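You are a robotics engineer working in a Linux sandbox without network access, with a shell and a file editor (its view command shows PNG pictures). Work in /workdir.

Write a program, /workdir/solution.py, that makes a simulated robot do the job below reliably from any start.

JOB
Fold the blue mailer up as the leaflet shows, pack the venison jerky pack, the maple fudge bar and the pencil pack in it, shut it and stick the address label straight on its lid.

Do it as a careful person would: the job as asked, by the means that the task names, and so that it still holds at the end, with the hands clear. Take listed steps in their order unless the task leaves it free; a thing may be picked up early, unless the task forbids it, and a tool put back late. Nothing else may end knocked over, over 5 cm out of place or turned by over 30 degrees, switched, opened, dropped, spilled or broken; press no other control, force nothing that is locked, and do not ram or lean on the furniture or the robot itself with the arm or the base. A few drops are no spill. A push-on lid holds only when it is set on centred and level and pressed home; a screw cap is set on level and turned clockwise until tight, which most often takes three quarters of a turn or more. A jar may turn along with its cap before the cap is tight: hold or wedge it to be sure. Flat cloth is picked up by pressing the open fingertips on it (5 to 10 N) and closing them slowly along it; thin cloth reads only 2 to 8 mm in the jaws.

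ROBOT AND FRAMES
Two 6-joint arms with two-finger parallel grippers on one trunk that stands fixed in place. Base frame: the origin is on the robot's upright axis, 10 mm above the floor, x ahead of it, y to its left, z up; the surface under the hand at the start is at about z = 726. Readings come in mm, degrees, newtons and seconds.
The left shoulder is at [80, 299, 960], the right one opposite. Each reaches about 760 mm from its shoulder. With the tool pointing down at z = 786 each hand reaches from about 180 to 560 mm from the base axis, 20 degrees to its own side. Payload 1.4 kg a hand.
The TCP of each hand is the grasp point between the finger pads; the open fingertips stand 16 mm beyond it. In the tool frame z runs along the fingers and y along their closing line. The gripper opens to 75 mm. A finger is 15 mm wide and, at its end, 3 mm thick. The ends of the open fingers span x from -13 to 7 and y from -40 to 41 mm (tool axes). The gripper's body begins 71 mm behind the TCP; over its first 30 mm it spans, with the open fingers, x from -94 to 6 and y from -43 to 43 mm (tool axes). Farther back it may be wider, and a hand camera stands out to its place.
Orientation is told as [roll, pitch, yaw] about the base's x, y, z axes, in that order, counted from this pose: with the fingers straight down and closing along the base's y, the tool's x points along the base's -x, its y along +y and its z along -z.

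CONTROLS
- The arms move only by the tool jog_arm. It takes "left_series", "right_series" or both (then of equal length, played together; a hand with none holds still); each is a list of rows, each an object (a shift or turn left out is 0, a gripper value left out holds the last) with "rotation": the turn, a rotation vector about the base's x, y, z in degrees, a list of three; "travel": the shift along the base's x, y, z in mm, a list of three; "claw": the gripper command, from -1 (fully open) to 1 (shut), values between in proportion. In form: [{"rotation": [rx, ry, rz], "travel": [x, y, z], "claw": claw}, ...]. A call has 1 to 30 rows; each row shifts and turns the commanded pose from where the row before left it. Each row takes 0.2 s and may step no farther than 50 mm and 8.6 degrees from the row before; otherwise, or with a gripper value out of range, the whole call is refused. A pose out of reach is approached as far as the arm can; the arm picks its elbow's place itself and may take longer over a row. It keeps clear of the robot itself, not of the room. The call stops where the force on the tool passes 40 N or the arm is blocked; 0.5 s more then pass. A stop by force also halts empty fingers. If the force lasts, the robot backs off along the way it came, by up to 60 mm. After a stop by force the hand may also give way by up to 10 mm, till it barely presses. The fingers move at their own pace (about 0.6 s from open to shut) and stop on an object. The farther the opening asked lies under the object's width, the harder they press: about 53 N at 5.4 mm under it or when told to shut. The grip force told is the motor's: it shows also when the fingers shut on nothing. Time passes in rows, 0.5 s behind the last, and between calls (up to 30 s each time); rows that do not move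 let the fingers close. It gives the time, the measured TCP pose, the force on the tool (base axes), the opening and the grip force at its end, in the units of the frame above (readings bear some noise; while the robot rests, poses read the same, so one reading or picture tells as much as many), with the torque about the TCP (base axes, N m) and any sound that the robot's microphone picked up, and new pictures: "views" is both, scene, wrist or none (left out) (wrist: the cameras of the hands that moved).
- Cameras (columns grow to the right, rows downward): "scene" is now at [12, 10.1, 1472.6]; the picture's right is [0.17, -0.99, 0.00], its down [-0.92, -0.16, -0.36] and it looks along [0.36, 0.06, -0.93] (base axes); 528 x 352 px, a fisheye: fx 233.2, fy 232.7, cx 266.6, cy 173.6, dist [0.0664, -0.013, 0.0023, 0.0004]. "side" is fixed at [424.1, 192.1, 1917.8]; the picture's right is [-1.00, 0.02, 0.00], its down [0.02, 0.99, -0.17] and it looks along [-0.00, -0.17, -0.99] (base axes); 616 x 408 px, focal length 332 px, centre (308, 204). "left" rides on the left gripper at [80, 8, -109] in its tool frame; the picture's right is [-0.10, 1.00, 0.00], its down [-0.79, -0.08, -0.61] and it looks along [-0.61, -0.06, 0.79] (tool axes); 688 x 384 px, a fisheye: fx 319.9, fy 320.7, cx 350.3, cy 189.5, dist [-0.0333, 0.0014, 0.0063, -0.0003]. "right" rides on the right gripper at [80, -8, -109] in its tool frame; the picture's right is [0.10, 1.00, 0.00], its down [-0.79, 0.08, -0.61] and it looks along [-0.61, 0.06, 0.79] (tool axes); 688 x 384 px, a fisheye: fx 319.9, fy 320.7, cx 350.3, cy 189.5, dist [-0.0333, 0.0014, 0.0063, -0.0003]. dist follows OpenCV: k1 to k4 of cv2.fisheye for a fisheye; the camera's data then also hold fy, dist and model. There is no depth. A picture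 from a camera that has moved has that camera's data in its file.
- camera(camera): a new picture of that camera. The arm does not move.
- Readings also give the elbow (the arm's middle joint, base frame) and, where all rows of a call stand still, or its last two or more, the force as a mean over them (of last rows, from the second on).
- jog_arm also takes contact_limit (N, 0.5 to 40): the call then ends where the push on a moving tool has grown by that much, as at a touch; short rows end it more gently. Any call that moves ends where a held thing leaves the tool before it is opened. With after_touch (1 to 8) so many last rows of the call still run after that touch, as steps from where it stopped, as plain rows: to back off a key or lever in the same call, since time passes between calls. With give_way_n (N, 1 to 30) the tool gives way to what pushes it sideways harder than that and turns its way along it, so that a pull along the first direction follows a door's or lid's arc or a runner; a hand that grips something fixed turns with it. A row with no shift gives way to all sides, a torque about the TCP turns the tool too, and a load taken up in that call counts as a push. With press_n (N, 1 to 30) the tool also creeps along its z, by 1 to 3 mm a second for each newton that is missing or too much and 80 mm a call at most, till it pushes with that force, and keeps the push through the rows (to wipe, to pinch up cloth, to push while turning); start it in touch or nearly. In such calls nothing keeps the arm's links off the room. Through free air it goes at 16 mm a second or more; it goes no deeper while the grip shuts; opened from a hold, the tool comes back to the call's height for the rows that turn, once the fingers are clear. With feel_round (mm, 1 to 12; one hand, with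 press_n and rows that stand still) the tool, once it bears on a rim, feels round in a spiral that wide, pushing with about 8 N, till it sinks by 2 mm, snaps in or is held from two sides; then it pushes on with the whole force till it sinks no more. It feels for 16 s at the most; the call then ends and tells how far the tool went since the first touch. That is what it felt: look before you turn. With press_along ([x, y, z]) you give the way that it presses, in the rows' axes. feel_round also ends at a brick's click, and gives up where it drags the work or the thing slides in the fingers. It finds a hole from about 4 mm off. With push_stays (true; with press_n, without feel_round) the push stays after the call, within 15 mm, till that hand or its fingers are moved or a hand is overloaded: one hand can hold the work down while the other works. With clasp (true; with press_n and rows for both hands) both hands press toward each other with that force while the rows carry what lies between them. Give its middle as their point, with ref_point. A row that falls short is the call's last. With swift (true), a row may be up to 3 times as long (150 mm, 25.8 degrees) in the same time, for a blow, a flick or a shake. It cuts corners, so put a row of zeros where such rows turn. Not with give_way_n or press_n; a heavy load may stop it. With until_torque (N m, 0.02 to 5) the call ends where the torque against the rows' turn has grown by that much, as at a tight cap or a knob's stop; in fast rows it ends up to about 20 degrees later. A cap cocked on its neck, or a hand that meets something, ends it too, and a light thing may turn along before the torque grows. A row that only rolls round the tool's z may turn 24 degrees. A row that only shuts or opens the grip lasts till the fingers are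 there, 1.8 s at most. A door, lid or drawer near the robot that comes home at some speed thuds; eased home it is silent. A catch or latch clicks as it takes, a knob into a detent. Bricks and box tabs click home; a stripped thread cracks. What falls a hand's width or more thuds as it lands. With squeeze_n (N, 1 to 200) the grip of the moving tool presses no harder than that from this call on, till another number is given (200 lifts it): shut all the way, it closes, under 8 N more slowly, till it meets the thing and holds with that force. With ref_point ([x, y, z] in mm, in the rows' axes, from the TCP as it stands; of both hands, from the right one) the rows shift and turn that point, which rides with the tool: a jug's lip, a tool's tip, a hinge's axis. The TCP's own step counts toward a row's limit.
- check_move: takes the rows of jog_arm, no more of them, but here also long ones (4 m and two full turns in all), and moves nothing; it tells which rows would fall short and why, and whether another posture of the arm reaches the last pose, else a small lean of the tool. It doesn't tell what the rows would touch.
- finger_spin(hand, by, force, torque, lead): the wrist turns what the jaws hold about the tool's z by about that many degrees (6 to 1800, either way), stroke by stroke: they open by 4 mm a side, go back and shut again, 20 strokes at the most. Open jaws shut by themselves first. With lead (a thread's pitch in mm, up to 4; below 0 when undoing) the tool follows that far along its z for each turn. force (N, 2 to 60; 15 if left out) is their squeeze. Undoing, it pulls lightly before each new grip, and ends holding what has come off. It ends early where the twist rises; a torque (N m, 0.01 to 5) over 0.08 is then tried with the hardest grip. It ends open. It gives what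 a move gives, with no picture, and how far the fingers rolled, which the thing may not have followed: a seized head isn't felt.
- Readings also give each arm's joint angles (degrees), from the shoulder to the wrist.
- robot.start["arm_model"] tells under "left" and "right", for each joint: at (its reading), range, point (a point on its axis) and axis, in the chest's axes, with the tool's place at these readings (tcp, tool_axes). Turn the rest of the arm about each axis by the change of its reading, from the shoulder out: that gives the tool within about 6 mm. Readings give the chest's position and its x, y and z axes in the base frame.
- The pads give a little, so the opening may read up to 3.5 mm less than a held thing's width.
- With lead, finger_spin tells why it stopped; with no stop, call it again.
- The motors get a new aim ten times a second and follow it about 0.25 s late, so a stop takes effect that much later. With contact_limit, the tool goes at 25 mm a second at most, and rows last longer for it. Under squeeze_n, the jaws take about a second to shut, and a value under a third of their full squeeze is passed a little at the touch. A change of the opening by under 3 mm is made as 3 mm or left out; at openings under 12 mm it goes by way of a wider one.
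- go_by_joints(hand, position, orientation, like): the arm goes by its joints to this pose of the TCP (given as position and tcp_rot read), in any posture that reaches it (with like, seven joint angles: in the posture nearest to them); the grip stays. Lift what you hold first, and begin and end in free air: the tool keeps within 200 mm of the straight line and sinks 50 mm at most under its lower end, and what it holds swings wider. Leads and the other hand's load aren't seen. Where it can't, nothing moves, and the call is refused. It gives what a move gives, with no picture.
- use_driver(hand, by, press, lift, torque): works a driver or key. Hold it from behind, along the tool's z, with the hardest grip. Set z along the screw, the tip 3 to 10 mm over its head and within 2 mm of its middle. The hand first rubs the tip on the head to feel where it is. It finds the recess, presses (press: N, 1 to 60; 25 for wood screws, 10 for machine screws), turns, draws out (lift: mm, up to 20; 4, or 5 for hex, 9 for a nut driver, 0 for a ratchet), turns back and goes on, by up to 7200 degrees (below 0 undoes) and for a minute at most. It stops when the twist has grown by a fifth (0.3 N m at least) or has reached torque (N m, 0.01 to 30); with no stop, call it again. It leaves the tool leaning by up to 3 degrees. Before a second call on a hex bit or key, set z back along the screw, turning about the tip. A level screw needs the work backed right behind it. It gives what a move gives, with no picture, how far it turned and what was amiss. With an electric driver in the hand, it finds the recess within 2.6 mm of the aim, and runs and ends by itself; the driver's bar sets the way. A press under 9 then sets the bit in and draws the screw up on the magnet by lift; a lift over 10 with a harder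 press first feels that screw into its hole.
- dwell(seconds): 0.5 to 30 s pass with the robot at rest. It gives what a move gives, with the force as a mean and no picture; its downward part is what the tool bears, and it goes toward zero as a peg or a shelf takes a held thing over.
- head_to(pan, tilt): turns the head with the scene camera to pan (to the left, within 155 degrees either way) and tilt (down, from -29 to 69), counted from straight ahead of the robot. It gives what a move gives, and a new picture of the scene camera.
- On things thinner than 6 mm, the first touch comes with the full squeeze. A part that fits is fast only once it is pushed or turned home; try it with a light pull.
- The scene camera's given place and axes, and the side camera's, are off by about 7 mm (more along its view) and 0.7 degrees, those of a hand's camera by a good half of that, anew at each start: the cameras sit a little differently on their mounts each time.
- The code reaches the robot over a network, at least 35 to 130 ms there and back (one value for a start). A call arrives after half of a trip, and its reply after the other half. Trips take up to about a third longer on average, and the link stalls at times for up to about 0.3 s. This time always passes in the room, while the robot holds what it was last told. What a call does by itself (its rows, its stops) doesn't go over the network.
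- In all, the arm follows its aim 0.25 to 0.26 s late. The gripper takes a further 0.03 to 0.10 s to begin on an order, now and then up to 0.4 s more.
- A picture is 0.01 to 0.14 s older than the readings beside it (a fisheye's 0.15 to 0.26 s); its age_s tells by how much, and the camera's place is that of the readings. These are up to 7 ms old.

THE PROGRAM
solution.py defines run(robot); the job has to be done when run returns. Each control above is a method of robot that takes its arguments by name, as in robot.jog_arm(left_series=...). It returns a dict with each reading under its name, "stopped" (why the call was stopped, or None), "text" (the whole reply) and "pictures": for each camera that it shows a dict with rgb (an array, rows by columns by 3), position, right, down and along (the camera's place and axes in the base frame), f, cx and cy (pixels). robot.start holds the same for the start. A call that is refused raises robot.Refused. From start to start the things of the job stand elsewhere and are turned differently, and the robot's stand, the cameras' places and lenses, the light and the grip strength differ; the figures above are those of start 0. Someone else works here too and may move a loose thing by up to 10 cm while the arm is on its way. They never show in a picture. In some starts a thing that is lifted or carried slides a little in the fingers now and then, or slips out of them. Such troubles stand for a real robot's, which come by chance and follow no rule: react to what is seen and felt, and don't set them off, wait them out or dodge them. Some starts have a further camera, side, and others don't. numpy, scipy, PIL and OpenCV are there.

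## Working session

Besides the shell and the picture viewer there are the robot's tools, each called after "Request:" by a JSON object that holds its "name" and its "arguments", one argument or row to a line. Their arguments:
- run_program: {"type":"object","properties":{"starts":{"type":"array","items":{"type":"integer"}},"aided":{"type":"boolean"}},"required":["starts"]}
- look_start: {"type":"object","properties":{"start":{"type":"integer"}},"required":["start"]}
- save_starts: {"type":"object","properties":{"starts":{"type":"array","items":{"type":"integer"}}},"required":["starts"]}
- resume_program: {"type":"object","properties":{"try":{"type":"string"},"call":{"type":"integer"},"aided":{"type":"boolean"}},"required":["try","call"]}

Start 0 reads:
t: 0.0
left_position: [309.4, 293.6, 941.9]
left_tcp_rot: [0.3, 0.0, -0.3]
left_ft_force: [-0.4, 1.1, -0.2]
left_ft_torque: [-0.05, 0.0, 0.0]
left_grip_width: 75.0
left_finger_force: 0.2
left_joint angles: [1.4, 5.3, 0.0, 107.7, 67.0, 90.3, 1.2]
left_elbow: [105.0, 299.0, 1223.1]
right_position: [272.4, -24.9, 977.8]
right_tcp_rot: [-0.1, -0.3, 0.3]
right_ft_force: [-0.7, -0.6, -0.8]
right_ft_torque: [-0.01, 0.02, -0.02]
right_grip_width: 75.0
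right_finger_force: 0.0
right_joint angles: [47.1, 23.2, 0.0, 77.0, 79.7, 90.3, 46.8]
right_elbow: [144.1, -209.0, 1203.1]
chest position: [-0.0, -0.0, 959.8]
chest axes: [[1.0, 0.0, 0.0], [0.0, 1.0, 0.0], [0.0, 0.0, 1.0]]
head pan, tilt: [9.9, 68.8]
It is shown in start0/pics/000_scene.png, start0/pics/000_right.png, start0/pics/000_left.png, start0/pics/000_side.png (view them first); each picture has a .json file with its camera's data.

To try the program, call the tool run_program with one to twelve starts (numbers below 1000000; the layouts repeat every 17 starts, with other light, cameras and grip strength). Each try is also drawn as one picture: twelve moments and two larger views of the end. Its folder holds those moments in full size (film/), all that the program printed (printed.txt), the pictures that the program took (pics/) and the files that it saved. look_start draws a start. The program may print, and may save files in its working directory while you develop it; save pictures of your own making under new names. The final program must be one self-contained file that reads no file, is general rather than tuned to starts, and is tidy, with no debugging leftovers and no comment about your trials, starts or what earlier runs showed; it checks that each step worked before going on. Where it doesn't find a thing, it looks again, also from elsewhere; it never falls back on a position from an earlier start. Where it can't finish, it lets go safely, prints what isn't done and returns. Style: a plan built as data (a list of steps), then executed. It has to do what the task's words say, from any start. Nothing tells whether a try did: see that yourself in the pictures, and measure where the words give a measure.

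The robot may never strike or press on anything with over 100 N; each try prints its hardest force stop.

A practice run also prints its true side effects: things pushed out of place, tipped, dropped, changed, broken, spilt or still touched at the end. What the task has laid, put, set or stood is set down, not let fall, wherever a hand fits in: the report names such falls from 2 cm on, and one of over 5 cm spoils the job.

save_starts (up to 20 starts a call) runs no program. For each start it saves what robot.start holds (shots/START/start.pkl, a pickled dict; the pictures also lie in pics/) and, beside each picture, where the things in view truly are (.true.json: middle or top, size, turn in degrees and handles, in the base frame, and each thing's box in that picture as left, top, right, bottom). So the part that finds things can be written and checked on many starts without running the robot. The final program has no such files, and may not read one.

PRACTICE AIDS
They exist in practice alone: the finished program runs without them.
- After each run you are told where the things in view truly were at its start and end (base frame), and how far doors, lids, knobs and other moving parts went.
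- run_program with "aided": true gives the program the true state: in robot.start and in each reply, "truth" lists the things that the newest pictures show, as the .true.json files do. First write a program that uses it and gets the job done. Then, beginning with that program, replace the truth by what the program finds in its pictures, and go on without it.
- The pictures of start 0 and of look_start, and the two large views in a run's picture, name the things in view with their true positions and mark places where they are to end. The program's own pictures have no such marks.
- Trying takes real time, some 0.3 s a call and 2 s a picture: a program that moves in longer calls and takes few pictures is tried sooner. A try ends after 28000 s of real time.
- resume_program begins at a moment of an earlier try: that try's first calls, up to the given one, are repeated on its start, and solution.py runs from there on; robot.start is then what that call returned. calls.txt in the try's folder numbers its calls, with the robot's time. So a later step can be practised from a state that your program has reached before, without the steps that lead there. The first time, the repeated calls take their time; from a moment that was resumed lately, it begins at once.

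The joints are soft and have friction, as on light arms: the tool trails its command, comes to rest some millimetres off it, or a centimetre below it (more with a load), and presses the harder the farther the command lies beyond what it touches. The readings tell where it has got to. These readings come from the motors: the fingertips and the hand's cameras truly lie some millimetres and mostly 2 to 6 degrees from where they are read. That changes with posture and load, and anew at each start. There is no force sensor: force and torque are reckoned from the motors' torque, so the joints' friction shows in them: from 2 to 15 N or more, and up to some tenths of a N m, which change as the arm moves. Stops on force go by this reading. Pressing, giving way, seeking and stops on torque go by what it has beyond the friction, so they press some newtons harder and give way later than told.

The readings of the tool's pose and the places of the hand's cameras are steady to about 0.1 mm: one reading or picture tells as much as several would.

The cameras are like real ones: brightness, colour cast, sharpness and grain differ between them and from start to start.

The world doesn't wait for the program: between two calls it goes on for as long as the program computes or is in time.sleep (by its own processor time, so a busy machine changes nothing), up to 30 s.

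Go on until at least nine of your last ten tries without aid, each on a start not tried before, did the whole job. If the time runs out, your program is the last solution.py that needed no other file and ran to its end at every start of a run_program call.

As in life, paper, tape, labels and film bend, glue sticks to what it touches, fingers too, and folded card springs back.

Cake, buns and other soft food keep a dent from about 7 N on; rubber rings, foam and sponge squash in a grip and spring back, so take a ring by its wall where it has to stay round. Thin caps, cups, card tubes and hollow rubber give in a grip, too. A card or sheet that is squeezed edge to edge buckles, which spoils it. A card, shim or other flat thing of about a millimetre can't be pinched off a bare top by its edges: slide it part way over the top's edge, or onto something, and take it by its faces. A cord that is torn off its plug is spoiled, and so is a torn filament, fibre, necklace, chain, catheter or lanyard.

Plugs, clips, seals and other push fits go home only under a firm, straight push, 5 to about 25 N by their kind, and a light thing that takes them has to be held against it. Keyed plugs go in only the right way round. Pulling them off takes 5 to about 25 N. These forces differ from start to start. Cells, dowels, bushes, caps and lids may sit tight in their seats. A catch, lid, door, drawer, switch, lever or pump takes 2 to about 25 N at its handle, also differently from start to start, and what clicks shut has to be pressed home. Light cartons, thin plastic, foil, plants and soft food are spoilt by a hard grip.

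```bash
cd /workdir; ls -laR . | head -50; for f in start0/pics/*.json; do echo $f; cat $f; echo; done; nproc; python3 -V; free -g
```

```text
.:
total 16
drwxr-xr-x  4 agent agent 4096 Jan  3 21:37 .
drwxr-xr-x 22 root  root  4096 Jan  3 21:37 ..
drwxr-xr-x  2 agent agent 4096 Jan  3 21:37 pics
drwxr-xr-x  3 agent agent 4096 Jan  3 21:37 start0

./pics:
total 8
drwxr-xr-x 2 agent agent 4096 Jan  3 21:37 .
drwxr-xr-x 4 agent agent 4096 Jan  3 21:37 ..

./start0:
total 12
drwxr-xr-x 3 agent agent 4096 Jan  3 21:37 .
drwxr-xr-x 4 agent agent 4096 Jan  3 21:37 ..
drwxr-xr-x 2 agent agent 4096 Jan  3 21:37 pics

./start0/pics:
total 1568
drwxr-xr-x 2 agent agent   4096 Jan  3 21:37 .
drwxr-xr-x 3 agent agent   4096 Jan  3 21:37 ..
-rw-r--r-- 1 agent agent    272 Jan  1  1970 000_left.json
-rw-r--r-- 1 agent agent 433434 Jan  1  1970 000_left.png
-rw-r--r-- 1 agent agent    273 Jan  1  1970 000_right.json
-rw-r--r-- 1 agent agent 424909 Jan  1  1970 000_right.png
-rw-r--r-- 1 agent agent    268 Jan  1  1970 000_scene.json
-rw-r--r-- 1 agent agent 321355 Jan  1  1970 000_scene.png
-rw-r--r-- 1 agent agent    196 Jan  1  1970 000_side.json
-rw-r--r-- 1 agent agent 394851 Jan  1  1970 000_side.png
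start0/pics/000_left.json
{"position": [229.2, 301.3, 1051.8], "right": [0.1021, 0.9948, 0.005], "down": [0.7877, -0.0839, 0.6104], "along": [0.6077, -0.0584, -0.792], "f": 319.9, "cx": 350.3, "cy": 189.5, "fy": 320.7, "dist": [-0.0333, 0.0014, 0.0063, -0.0003], "model": "fisheye", "age_s": 0.192}
start0/pics/000_right.json
{"position": [192.2, -33.7, 1086.5], "right": [-0.1025, 0.9947, -0.0031], "down": [0.7849, 0.0828, 0.6141], "along": [0.6111, 0.0604, -0.7892], "f": 319.9, "cx": 350.3, "cy": 189.5, "fy": 320.7, "dist": [-0.0333, 0.0014, 0.0063, -0.0003], "model": "fisheye", "age_s": 0.18}
start0/pics/000_scene.json
{"position": [12.0, 10.1, 1472.6], "right": [0.1722, -0.9851, 0.0], "down": [-0.9181, -0.1605, -0.3624], "along": [0.3569, 0.0624, -0.932], "f": 233.2, "cx": 266.6, "cy": 173.6, "fy": 232.7, "dist": [0.0664, -0.013, 0.0023, 0.0004], "model": "fisheye", "age_s": 0.217}
start0/pics/000_side.json
{"position": [424.1, 192.1, 1917.8], "right": [-0.9998, 0.0214, 0.0], "down": [0.0211, 0.9853, -0.1696], "along": [-0.0036, -0.1696, -0.9855], "f": 331.9, "cx": 308.0, "cy": 204.0, "age_s": 0.025}
2
Python 3.13.15
               total        used        free      shared  buff/cache   available
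Mem:               3           0           3           0           0           3
Swap:              0           0           0
```

View /workdir/start0/pics/000_scene.png

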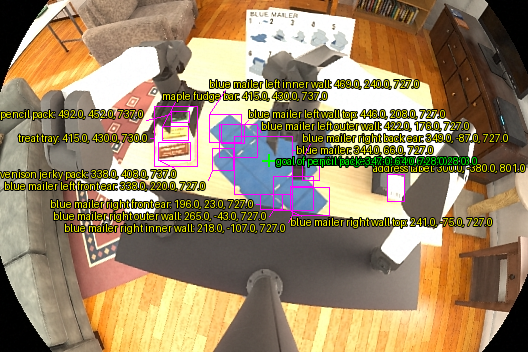

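View /workdir/start0/pics/000_right.png

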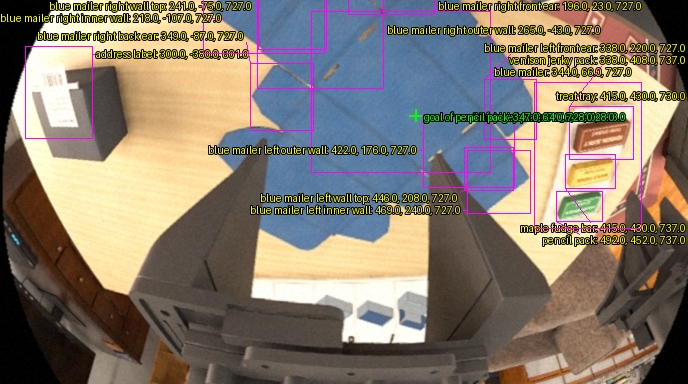

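View /workdir/start0/pics/000_left.png

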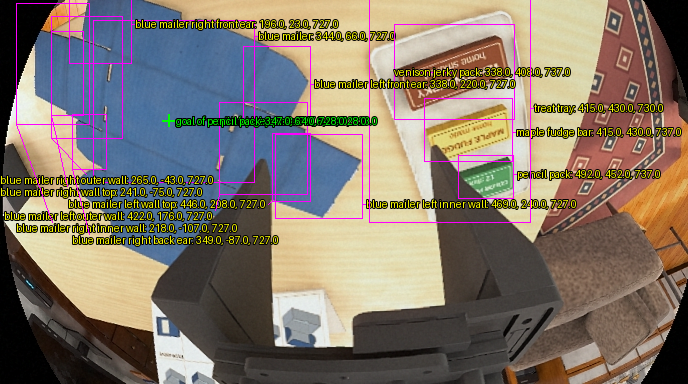

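View /workdir/start0/pics/000_side.png

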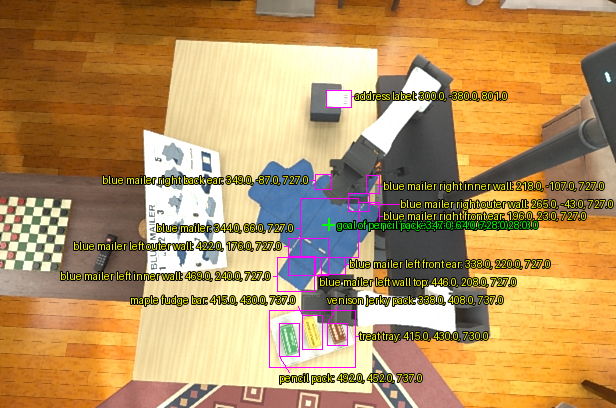

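Request:
{"name": "save_starts", "arguments": {
  "starts": [0,1,2,3,4,5,6,7,8,9,10,11,12,13,14,15,16]
}}

```text
shots/0: start.pkl, pics/000_scene.true.json, pics/000_right.true.json, pics/000_left.true.json, pics/000_side.true.json
shots/1: start.pkl, pics/000_scene.true.json, pics/000_right.true.json, pics/000_left.true.json, pics/000_side.true.json
shots/2: start.pkl, pics/000_scene.true.json, pics/000_right.true.json, pics/000_left.true.json, pics/000_side.true.json
shots/3: start.pkl, pics/000_scene.true.json, pics/000_right.true.json, pics/000_left.true.json, pics/000_side.true.json
shots/4: start.pkl, pics/000_scene.true.json, pics/000_right.true.json, pics/000_left.true.json, pics/000_side.true.json
shots/5: start.pkl, pics/000_scene.true.json, pics/000_right.true.json, pics/000_left.true.json, pics/000_side.true.json
shots/6: start.pkl, pics/000_scene.true.json, pics/000_right.true.json, pics/000_left.true.json, pics/000_side.true.json
shots/7: start.pkl, pics/000_scene.true.json, pics/000_right.true.json, pics/000_left.true.json, pics/000_side.true.json
shots/8: start.pkl, pics/000_scene.true.json, pics/000_right.true.json, pics/000_left.true.json, pics/000_side.true.json
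shots/9: start.pkl, pics/000_scene.true.json, pics/000_right.true.json, pics/000_left.true.json, pics/000_side.true.json
shots/10: start.pkl, pics/000_scene.true.json, pics/000_right.true.json, pics/000_left.true.json, pics/000_side.true.json
shots/11: start.pkl, pics/000_scene.true.json, pics/000_right.true.json, pics/000_left.true.json, pics/000_side.true.json
shots/12: start.pkl, pics/000_scene.true.json, pics/000_right.true.json, pics/000_left.true.json, pics/000_side.true.json
shots/13: start.pkl, pics/000_scene.true.json, pics/000_right.true.json, pics/000_left.true.json, pics/000_side.true.json
shots/14: start.pkl, pics/000_scene.true.json, pics/000_right.true.json, pics/000_left.true.json, pics/000_side.true.json
shots/15: start.pkl, pics/000_scene.true.json, pics/000_right.true.json, pics/000_left.true.json, pics/000_side.true.json
shots/16: start.pkl, pics/000_scene.true.json, pics/000_right.true.json, pics/000_left.true.json, pics/000_side.true.json
```

```bash
cd /workdir; ls shots/0 shots/0/pics; cat shots/0/pics/000_side.true.json; echo; python3 -c "
import pickle
d=pickle.load(open('shots/0/start.pkl','rb'))
for k,v in d.items():
    if k=='pictures':
        for c,p in v.items(): print(c,{a:(b if a!='rgb' else b.shape) for a,b in p.items()})
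    else: print(k,v)
"; pip list 2>/dev/null
```

```text
shots/0:
pics
start.pkl

shots/0/pics:
000_left.json
000_left.png
000_left.true.json
000_right.json
000_right.png
000_right.true.json
000_scene.json
000_scene.png
000_scene.true.json
000_side.json
000_side.png
000_side.true.json
{"time_s": 0.0, "things": [{"name": "blue mailer", "centre": [344.0, 66.0, 727.0], "size": [196.0, 118.0, 3.0], "yaw": -126.0, "tilt": 0, "foot_top_z": [725.0, 728.0], "box": [300, 198, 358, 257]}, {"name": "venison jerky pack", "centre": [338.0, 408.0, 737.0], "size": [118.0, 46.0, 16.0], "yaw": -72.0, "tilt": 0, "foot_top_z": [729.0, 745.0], "box": [327, 323, 347, 345]}, {"name": "blue mailer inside", "top": [347.0, 64.0, 728.0], "size": [152.0, 91.0], "yaw": -126.0}, {"name": "maple fudge bar", "centre": [415.0, 430.0, 737.0], "size": [100.0, 42.0, 16.0], "yaw": -74.0, "tilt": 0, "foot_top_z": [729.0, 745.0], "box": [302, 315, 322, 349]}, {"name": "pencil pack", "centre": [492.0, 452.0, 737.0], "size": [95.0, 46.0, 16.0], "yaw": -76.0, "tilt": 0, "foot_top_z": [729.0, 745.0], "box": [279, 323, 299, 356]}, {"name": "address label", "centre": [300.0, -380.0, 801.0], "size": [62.0, 85.0, 0.0], "yaw": -94.0, "tilt": 0, "foot_top_z": [800.0, 801.0], "box": [326, 90, 351, 107]}, {"name": "blue mailer left front ear", "centre": [338.0, 220.0, 727.0], "handles": [[353.0, 234.0, 727.0]], "moves": "turns", "axis": [0.81, -0.58, 0.0], "pivot": [321.0, 200.0, 727.0], "now": -0.0, "shut_open": [90.0, 0.0], "box": [321, 257, 345, 274]}, {"name": "blue mailer right outer wall", "centre": [265.0, -43.0, 727.0], "moves": "turns", "axis": [-0.81, 0.58, 0.0], "pivot": [286.0, -13.0, 727.0], "now": -0.0, "shut_open": [90.0, 0.0], "box": [348, 193, 369, 211]}, {"name": "blue mailer right wall top", "centre":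 [241.0, -75.0, 727.0], "moves": "turns", "axis": [-0.81, 0.58, 0.0], "pivot": [243.0, -73.0, 727.0], "now": 0.0, "shut_open": [90.0, 0.0]}, {"name": "blue mailer right front ear", "centre": [196.0, 23.0, 727.0], "handles": [[187.0, 4.0, 727.0]], "moves": "turns", "axis": [-0.81, 0.58, 0.0], "pivot": [210.0, 46.0, 727.0], "now": -0.0, "shut_open": [90.0, 0.0], "box": [358, 202, 379, 223]}, {"name": "blue mailer left wall top", "centre": [446.0, 208.0, 727.0], "moves": "turns", "axis": [0.81, -0.58, 0.0], "pivot": [444.0, 205.0, 727.0], "now": 0.0, "shut_open": [90.0, 0.0], "box": [288, 256, 315, 275]}, {"name": "blue mailer left outer wall", "centre": [422.0, 176.0, 727.0], "moves": "turns", "axis": [0.81, -0.58, 0.0], "pivot": [401.0, 146.0, 727.0], "now": -0.0, "shut_open": [90.0, 0.0], "box": [288, 238, 328, 275]}, {"name": "blue mailer right inner wall", "centre": [218.0, -107.0, 727.0], "handles": [[202.0, -130.0, 727.0]], "moves": "turns", "axis": [-0.81, 0.58, 0.0], "pivot": [239.0, -78.0, 727.0], "now": 0.0, "shut_open": [90.0, 0.0], "box": [366, 175, 379, 193]}, {"name": "blue mailer right back ear", "centre": [349.0, -87.0, 727.0], "handles": [[334.0, -101.0, 727.0]], "moves": "turns", "axis": [-0.81, 0.58, 0.0], "pivot": [366.0, -67.0, 727.0], "now": 0.0, "shut_open": [90.0, 0.0], "box": [315, 174, 331, 189]}, {"name": "blue mailer left inner wall", "centre": [469.0, 240.0, 727.0], "handles": [[485.0, 263.0, 727.0]], "moves": "turns", "axis": [0.81, -0.58, 0.0], "pivot": [448.0, 211.0, 727.0], "now": 0.0, "shut_open": [90.0, 0.0], "box": [277, 257, 314, 291]}, {"name": "treat tray", "centre": [415.0, 430.0, 730.0], "size": [160.0, 260.0, 9.0], "yaw": -74.0, "tilt": 0, "foot_top_z": [725.0, 734.0], "box": [269, 310, 355, 367]}]}
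stopped None
text t: 0.0
left_position: [309.4, 293.6, 941.9]
left_tcp_rot: [0.3, 0.0, -0.3]
left_ft_force: [-0.4, 1.1, -0.2]
left_ft_torque: [-0.05, 0.0, 0.0]
left_grip_width: 75.0
left_finger_force: 0.2
left_joint angles: [1.4, 5.3, 0.0, 107.7, 67.0, 90.3, 1.2]
left_elbow: [105.0, 299.0, 1223.1]
right_position: [272.4, -24.9, 977.8]
right_tcp_rot: [-0.1, -0.3, 0.3]
right_ft_force: [-0.7, -0.6, -0.8]
right_ft_torque: [-0.01, 0.02, -0.02]
right_grip_width: 75.0
right_finger_force: 0.0
right_joint angles: [47.1, 23.2, 0.0, 77.0, 79.7, 90.3, 46.8]
right_elbow: [144.1, -209.0, 1203.1]
chest position: [-0.0, -0.0, 959.8]
chest axes: [[1.0, 0.0, 0.0], [0.0, 1.0, 0.0], [0.0, 0.0, 1.0]]
head pan, tilt: [9.9, 68.8]
t 0.0
left_position [309.4, 293.6, 941.9]
left_tcp_rot [0.3, 0.0, -0.3]
left_ft_force [-0.4, 1.1, -0.2]
left_ft_torque [-0.05, 0.0, 0.0]
left_grip_width 75.0
left_finger_force 0.2
left_joint angles [1.4, 5.3, 0.0, 107.7, 67.0, 90.3, 1.2]
left_elbow [105.0, 299.0, 1223.1]
right_position [272.4, -24.9, 977.8]
right_tcp_rot [-0.1, -0.3, 0.3]
right_ft_force [-0.7, -0.6, -0.8]
right_ft_torque [-0.01, 0.02, -0.02]
right_grip_width 75.0
right_finger_force 0.0
right_joint angles [47.1, 23.2, 0.0, 77.0, 79.7, 90.3, 46.8]
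right_elbow [144.1, -209.0, 1203.1]
chest position [-0.0, -0.0, 959.8]
chest axes [[1.0, 0.0, 0.0], [0.0, 1.0, 0.0], [0.0, 0.0, 1.0]]
head pan, tilt [9.9, 68.8]
scene {'position': array([  12. ,   10.1, 1472.6]), 'right': array([ 0.1722, -0.9851,  0.    ]), 'down': array([-0.9181, -0.1605, -0.3624]), 'along': array([ 0.3569,  0.0624, -0.932 ]), 'f': 233.2, 'cx': 266.6, 'cy': 173.6, 'fy': 232.7, 'dist': array([ 0.0664, -0.013 ,  0.0023,  0.0004]), 'model': 'fisheye', 'age_s': 0.217, 'rgb': (352, 528, 3)}
right {'position': array([ 192.2,  -33.7, 1086.5]), 'right': array([-0.1025,  0.9947, -0.0031]), 'down': array([0.7849, 0.0828, 0.6141]), 'along': array([ 0.6111,  0.0604, -0.7892]), 'f': 319.9, 'cx': 350.3, 'cy': 189.5, 'fy': 320.7, 'dist': array([-0.0333,  0.0014,  0.0063, -0.0003]), 'model': 'fisheye', 'age_s': 0.18, 'rgb': (384, 688, 3)}
left {'position': array([ 229.2,  301.3, 1051.8]), 'right': array([0.1021, 0.9948, 0.005 ]), 'down': array([ 0.7877, -0.0839,  0.6104]), 'along': array([ 0.6077, -0.0584, -0.792 ]), 'f': 319.9, 'cx': 350.3, 'cy': 189.5, 'fy': 320.7, 'dist': array([-0.0333,  0.0014,  0.0063, -0.0003]), 'model': 'fisheye', 'age_s': 0.192, 'rgb': (384, 688, 3)}
side {'position': array([ 424.1,  192.1, 1917.8]), 'right': array([-0.9998,  0.0214,  0.    ]), 'down': array([ 0.0211,  0.9853, -0.1696]), 'along': array([-0.0036, -0.1696, -0.9855]), 'f': 331.9, 'cx': 308.0, 'cy': 204.0, 'age_s': 0.025, 'rgb': (408, 616, 3)}
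arm_model {'left': {'at': [1.44, 5.33, 0.0, 107.68, 66.97, 90.32, 1.19], 'range': [[-148.0, 173.0], [-88.0, 118.0], [0.0, 0.0], [2.0, 175.0], [-88.0, 88.0], [2.0, 178.0], [-118.0, 118.0]], 'point': [[60.0, 300.0, -40.9], [80.0, 299.5, 0.0], [80.0, 299.5, 0.0], [104.5, 298.9, 262.9], [353.4, 292.6, 222.3], [392.9, 291.6, 148.3], [353.4, 292.8, 113.0]], 'axis': [[0.0, 0.0, -1.0], [0.0252, 0.9997, 0.0], [0.0, 0.0, 0.0], [0.0252, 0.9997, 0.0], [0.0252, 0.9997, 0.0], [0.9997, -0.0252, 0.0002], [-0.0003, -0.0056, 1.0]], 'slides': [False, False, False, False, False, False, False], 'tcp': [309.5, 293.7, -18.0], 'tool_axes': [[-1.0, 0.0044, -0.0003], [0.0044, 1.0, 0.0056], [0.0003, 0.0056, -1.0]]}, 'right': {'at': [47.14, 23.22, 0.0, 76.95, 79.73, 90.27, 46.83], 'range': [[-148.0, 173.0], [-88.0, 118.0], [0.0, 0.0], [2.0, 175.0], [-88.0, 88.0], [2.0, 178.0], [-118.0, 118.0]], 'point': [[60.0, -300.0, -40.9], [73.6, -285.3, 0.0], [73.6, -285.3, 0.0], [144.4, -209.0, 242.6], [315.7, -24.5, 258.4], [342.6, 4.5, 184.5], [315.9, -24.5, 149.1]], 'axis': [[0.0, 0.0, 1.0], [-0.733, 0.6803, 0.0], [0.0, 0.0, 0.0], [-0.733, 0.6803, 0.0], [-0.733, 0.6803, 0.0], [-0.6803, -0.733, -0.0016], [0.0045, -0.002, -1.0]], 'slides': [False, False, False, False, False, False, False], 'tcp': [272.5, -25.0, 17.9], 'tool_axes': [[-1.0, -0.0054, -0.0045], [-0.0054, 1.0, -0.002], [0.0045, -0.002, -1.0]]}}
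```

```bash
cd /workdir; mkdir -p v; python3 -c "
import cv2,numpy as np
ims=[cv2.imread(f'shots/{i}/pics/000_scene.png') for i in range(17)]
print([i.shape for i in ims])
ims=[cv2.resize(i,(528,352)) for i in ims]
cv2.imwrite('v/a.png',np.vstack([np.hstack(ims[i*3:i*3+3]) for i in range(3)]))
cv2.imwrite('v/b.png',np.vstack([np.hstack((ims+ims)[9+i*3:9+i*3+3]) for i in range(3)]))
im=cv2.imread('shots/0/pics/000_side.png')
cv2.imwrite('v/c.png',cv2.resize(im[20:400,120:480],None,fx=3,fy=3,interpolation=cv2.INTER_CUBIC))
"
python3 - <<'E'
import json,glob
for i in range(17):
    T={}
    for f in glob.glob(f'/workdir/shots/{i}/pics/*.true.json'):
        for t in json.load(open(f))['things']: T[t['name']]=t
    print(i)
    for n,t in T.items():
        if 'size' in t: print('   ',n,t.get('centre',t.get('top')),t['size'],t['yaw'],t.get('tilt'))
    print('   ',[n for n in T if 'size' not in T[n]][:1], len(T))
E
```

```text
[(352, 528, 3), (352, 528, 3), (352, 528, 3), (352, 528, 3), (352, 528, 3), (352, 528, 3), (352, 528, 3), (352, 528, 3), (352, 528, 3), (352, 528, 3), (352, 528, 3), (352, 528, 3), (352, 528, 3), (352, 528, 3), (352, 528, 3), (352, 528, 3), (352, 528, 3)]
0
    blue mailer [344.0, 66.0, 727.0] [196.0, 118.0, 3.0] -126.0 0
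    venison jerky pack [338.0, 408.0, 737.0] [118.0, 46.0, 16.0] -72.0 0
    blue mailer inside [347.0, 64.0, 728.0] [152.0, 91.0] -126.0 None
    maple fudge bar [415.0, 430.0, 737.0] [100.0, 42.0, 16.0] -74.0 0
    pencil pack [492.0, 452.0, 737.0] [95.0, 46.0, 16.0] -76.0 0
    address label [300.0, -380.0, 801.0] [62.0, 85.0, 0.0] -94.0 0
    treat tray [415.0, 430.0, 730.0] [160.0, 260.0, 9.0] -74.0 0
    ['blue mailer left front ear'] 16
1
    blue mailer [377.0, -14.0, 732.0] [196.0, 118.0, 3.0] -138.0 0
    venison jerky pack [362.0, 382.0, 743.0] [118.0, 46.0, 16.0] -142.0 0
    blue mailer inside [380.0, -17.0, 734.0] [152.0, 91.0] -138.0 None
    maple fudge bar [410.0, 317.0, 743.0] [100.0, 42.0, 16.0] -144.0 0
    pencil pack [457.0, 253.0, 743.0] [95.0, 46.0, 16.0] -146.0 0
    address label [345.0, -442.0, 806.0] [62.0, 85.0, 0.0] -89.0 0
    label feeder [386.0, -442.0, 768.0] [120.0, 118.0, 75.0] -89.0 0
    treat tray [410.0, 317.0, 735.0] [160.0, 260.0, 9.0] -144.0 0
    ['blue mailer left front ear'] 16
2
    blue mailer [453.0, -109.0, 731.0] [196.0, 118.0, 3.0] -42.0 0
    venison jerky pack [606.0, 253.0, 742.0] [118.0, 46.0, 16.0] 99.0 0
    blue mailer inside [456.0, -106.0, 733.0] [152.0, 91.0] -42.0 None
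    maple fudge bar [527.0, 243.0, 742.0] [100.0, 42.0, 16.0] 97.0 0
    pencil pack [448.0, 234.0, 742.0] [95.0, 46.0, 16.0] 95.0 0
    address label [404.0, -452.0, 805.0] [62.0, 85.0, 0.0] -102.0 0
    label feeder [444.0, -460.0, 767.0] [120.0, 118.0, 75.0] -102.0 0
    treat tray [527.0, 243.0, 734.0] [160.0, 260.0, 9.0] 97.0 0
    ['blue mailer right front ear'] 10
3
    blue mailer [375.0, 26.0, 737.0] [196.0, 118.0, 3.0] -102.0 0
    venison jerky pack [339.0, 407.0, 747.0] [118.0, 46.0, 16.0] -55.0 0
    blue mailer inside [379.0, 25.0, 738.0] [152.0, 91.0] -102.0 None
    maple fudge bar [406.0, 450.0, 747.0] [100.0, 42.0, 16.0] -57.0 0
    pencil pack [473.0, 494.0, 747.0] [95.0, 46.0, 16.0] -59.0 0
    address label [373.0, -387.0, 810.0] [62.0, 85.0, 0.0] -59.0 0
    ['blue mailer front wall'] 16
4
    blue mailer [418.0, 33.0, 743.0] [196.0, 118.0, 3.0] -85.0 0
    venison jerky pack [652.0, 446.0, 753.0] [118.0, 46.0, 16.0] 113.0 0
    blue mailer inside [422.0, 34.0, 744.0] [152.0, 91.0] -85.0 None
    maple fudge bar [577.0, 417.0, 753.0] [100.0, 42.0, 16.0] 111.0 0
    pencil pack [502.0, 389.0, 753.0] [95.0, 46.0, 16.0] 109.0 0
    address label [393.0, -334.0, 816.0] [62.0, 85.0, 0.0] -126.0 0
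    ['blue mailer right front ear'] 16
5
    blue mailer [339.0, -25.0, 742.0] [196.0, 118.0, 3.0] -73.0 0
    venison jerky pack [483.0, 369.0, 752.0] [118.0, 46.0, 16.0] -4.0 0
    blue mailer inside [343.0, -23.0, 743.0] [152.0, 91.0] -73.0 None
    maple fudge bar [492.0, 448.0, 752.0] [100.0, 42.0, 16.0] -6.0 0
    pencil pack [500.0, 528.0, 752.0] [95.0, 46.0, 16.0] -8.0 0
    address label [428.0, -342.0, 815.0] [62.0, 85.0, 0.0] -65.0 0
    ['blue mailer front wall'] 16
6
    blue mailer [240.0, -170.0, 736.0] [196.0, 118.0, 3.0] -107.0 0
    venison jerky pack [407.0, 231.0, 746.0] [118.0, 46.0, 16.0] -39.0 0
    blue mailer inside [244.0, -171.0, 737.0] [152.0, 91.0] -107.0 None
    maple fudge bar [460.0, 291.0, 746.0] [100.0, 42.0, 16.0] -41.0 0
    pencil pack [513.0, 351.0, 746.0] [95.0, 46.0, 16.0] -43.0 0
    address label [293.0, -535.0, 809.0] [62.0, 85.0, 0.0] -71.0 0
    ['blue mailer back wall'] 16
7
    blue mailer [384.0, -113.0, 727.0] [196.0, 118.0, 3.0] -109.0 0
    venison jerky pack [284.0, 289.0, 737.0] [118.0, 46.0, 16.0] -82.0 0
    blue mailer inside [388.0, -114.0, 728.0] [152.0, 91.0] -109.0 None
    maple fudge bar [363.0, 296.0, 737.0] [100.0, 42.0, 16.0] -84.0 0
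    pencil pack [443.0, 304.0, 737.0] [95.0, 46.0, 16.0] -86.0 0
    address label [378.0, -419.0, 800.0] [62.0, 85.0, 0.0] -78.0 0
    treat tray [363.0, 296.0, 730.0] [160.0, 260.0, 9.0] -84.0 0
    ['blue mailer left front ear'] 16
8
    blue mailer [438.0, -55.0, 743.0] [196.0, 118.0, 3.0] -113.0 0
    venison jerky pack [423.0, 403.0, 754.0] [118.0, 46.0, 16.0] 164.0 0
    blue mailer inside [442.0, -56.0, 745.0] [152.0, 91.0] -113.0 None
    maple fudge bar [398.0, 327.0, 754.0] [100.0, 42.0, 16.0] 162.0 0
    pencil pack [373.0, 250.0, 754.0] [95.0, 46.0, 16.0] 160.0 0
    address label [449.0, -411.0, 817.0] [62.0, 85.0, 0.0] -120.0 0
    label feeder [484.0, -431.0, 779.0] [120.0, 118.0, 75.0] -120.0 0
    treat tray [398.0, 327.0, 746.0] [160.0, 260.0, 9.0] 162.0 0
    ['blue mailer left front ear'] 16
9
    blue mailer [424.0, -51.0, 746.0] [196.0, 118.0, 3.0] -81.0 0
    venison jerky pack [502.0, 323.0, 757.0] [118.0, 46.0, 16.0] -91.0 0
    blue mailer inside [428.0, -50.0, 748.0] [152.0, 91.0] -81.0 None
    maple fudge bar [582.0, 319.0, 757.0] [100.0, 42.0, 16.0] -93.0 0
    pencil pack [662.0, 315.0, 757.0] [95.0, 46.0, 16.0] -95.0 0
    address label [437.0, -420.0, 820.0] [62.0, 85.0, 0.0] -116.0 0
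    label feeder [474.0, -438.0, 782.0] [120.0, 118.0, 75.0] -116.0 0
    treat tray [582.0, 319.0, 749.0] [160.0, 260.0, 9.0] -93.0 0
    ['blue mailer right inner wall'] 16
10
    blue mailer [439.0, -34.0, 728.0] [196.0, 118.0, 3.0] -80.0 0
    venison jerky pack [525.0, 415.0, 739.0] [118.0, 46.0, 16.0] 120.0 0
    blue mailer inside [443.0, -33.0, 730.0] [152.0, 91.0] -80.0 None
    maple fudge bar [454.0, 378.0, 739.0] [100.0, 42.0, 16.0] 118.0 0
    pencil pack [383.0, 341.0, 739.0] [95.0, 46.0, 16.0] 116.0 0
    address label [376.0, -412.0, 802.0] [62.0, 85.0, 0.0] -98.0 0
    label feeder [416.0, -418.0, 764.0] [120.0, 118.0, 75.0] -98.0 0
    treat tray [454.0, 378.0, 731.0] [160.0, 260.0, 9.0] 118.0 0
    ['blue mailer left inner wall'] 16
11
    blue mailer [352.0, -4.0, 727.0] [196.0, 118.0, 3.0] -89.0 0
    venison jerky pack [437.0, 415.0, 738.0] [118.0, 46.0, 16.0] -109.0 0
    blue mailer inside [356.0, -4.0, 729.0] [152.0, 91.0] -89.0 None
    maple fudge bar [512.0, 386.0, 738.0] [100.0, 42.0, 16.0] -111.0 0
    pencil pack [586.0, 357.0, 738.0] [95.0, 46.0, 16.0] -113.0 0
    address label [381.0, -385.0, 801.0] [62.0, 85.0, 0.0] -88.0 0
    ['blue mailer front wall'] 16
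12
    blue mailer [262.0, -180.0, 727.0] [196.0, 118.0, 3.0] -84.0 0
    venison jerky pack [415.0, 198.0, 738.0] [118.0, 46.0, 16.0] -14.0 0
    blue mailer inside [266.0, -179.0, 729.0] [152.0, 91.0] -84.0 None
    maple fudge bar [437.0, 275.0, 738.0] [100.0, 42.0, 16.0] -16.0 0
    pencil pack [460.0, 352.0, 738.0] [95.0, 46.0, 16.0] -18.0 0
    address label [295.0, -488.0, 801.0] [62.0, 85.0, 0.0] -96.0 0
    ['blue mailer back wall'] 16
13
    blue mailer [439.0, -124.0, 736.0] [196.0, 118.0, 3.0] -108.0 0
    venison jerky pack [594.0, 281.0, 747.0] [118.0, 46.0, 16.0] 102.0 0
    blue mailer inside [443.0, -125.0, 738.0] [152.0, 91.0] -108.0 None
    maple fudge bar [515.0, 267.0, 747.0] [100.0, 42.0, 16.0] 100.0 0
    pencil pack [436.0, 253.0, 747.0] [95.0, 46.0, 16.0] 98.0 0
    address label [438.0, -474.0, 810.0] [62.0, 85.0, 0.0] -105.0 0
    ['blue mailer right front ear'] 16
14
    blue mailer [354.0, -22.0, 735.0] [196.0, 118.0, 3.0] -56.0 0
    venison jerky pack [442.0, 288.0, 745.0] [118.0, 46.0, 16.0] 19.0 0
    blue mailer inside [357.0, -20.0, 736.0] [152.0, 91.0] -56.0 None
    maple fudge bar [419.0, 365.0, 745.0] [100.0, 42.0, 16.0] 17.0 0
    pencil pack [396.0, 442.0, 745.0] [95.0, 46.0, 16.0] 15.0 0
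    address label [332.0, -450.0, 808.0] [62.0, 85.0, 0.0] -92.0 0
    treat tray [419.0, 365.0, 738.0] [160.0, 260.0, 9.0] 17.0 0
    ['blue mailer front wall'] 16
15
    blue mailer [423.0, -10.0, 743.0] [196.0, 118.0, 3.0] -82.0 0
    venison jerky pack [531.0, 293.0, 753.0] [118.0, 46.0, 16.0] -62.0 0
    blue mailer inside [427.0, -9.0, 744.0] [152.0, 91.0] -82.0 None
    maple fudge bar [603.0, 328.0, 753.0] [100.0, 42.0, 16.0] -64.0 0
    pencil pack [675.0, 363.0, 753.0] [95.0, 46.0, 16.0] -66.0 0
    address label [422.0, -466.0, 816.0] [62.0, 85.0, 0.0] -98.0 0
    ['blue mailer front wall'] 16
16
    blue mailer [315.0, -69.0, 738.0] [196.0, 118.0, 3.0] -73.0 0
    venison jerky pack [536.0, 314.0, 749.0] [118.0, 46.0, 16.0] 75.0 0
    blue mailer inside [319.0, -68.0, 740.0] [152.0, 91.0] -73.0 None
    maple fudge bar [460.0, 337.0, 749.0] [100.0, 42.0, 16.0] 73.0 0
    pencil pack [383.0, 360.0, 749.0] [95.0, 46.0, 16.0] 71.0 0
    address label [352.0, -402.0, 812.0] [62.0, 85.0, 0.0] -104.0 0
    ['blue mailer front wall'] 16
```

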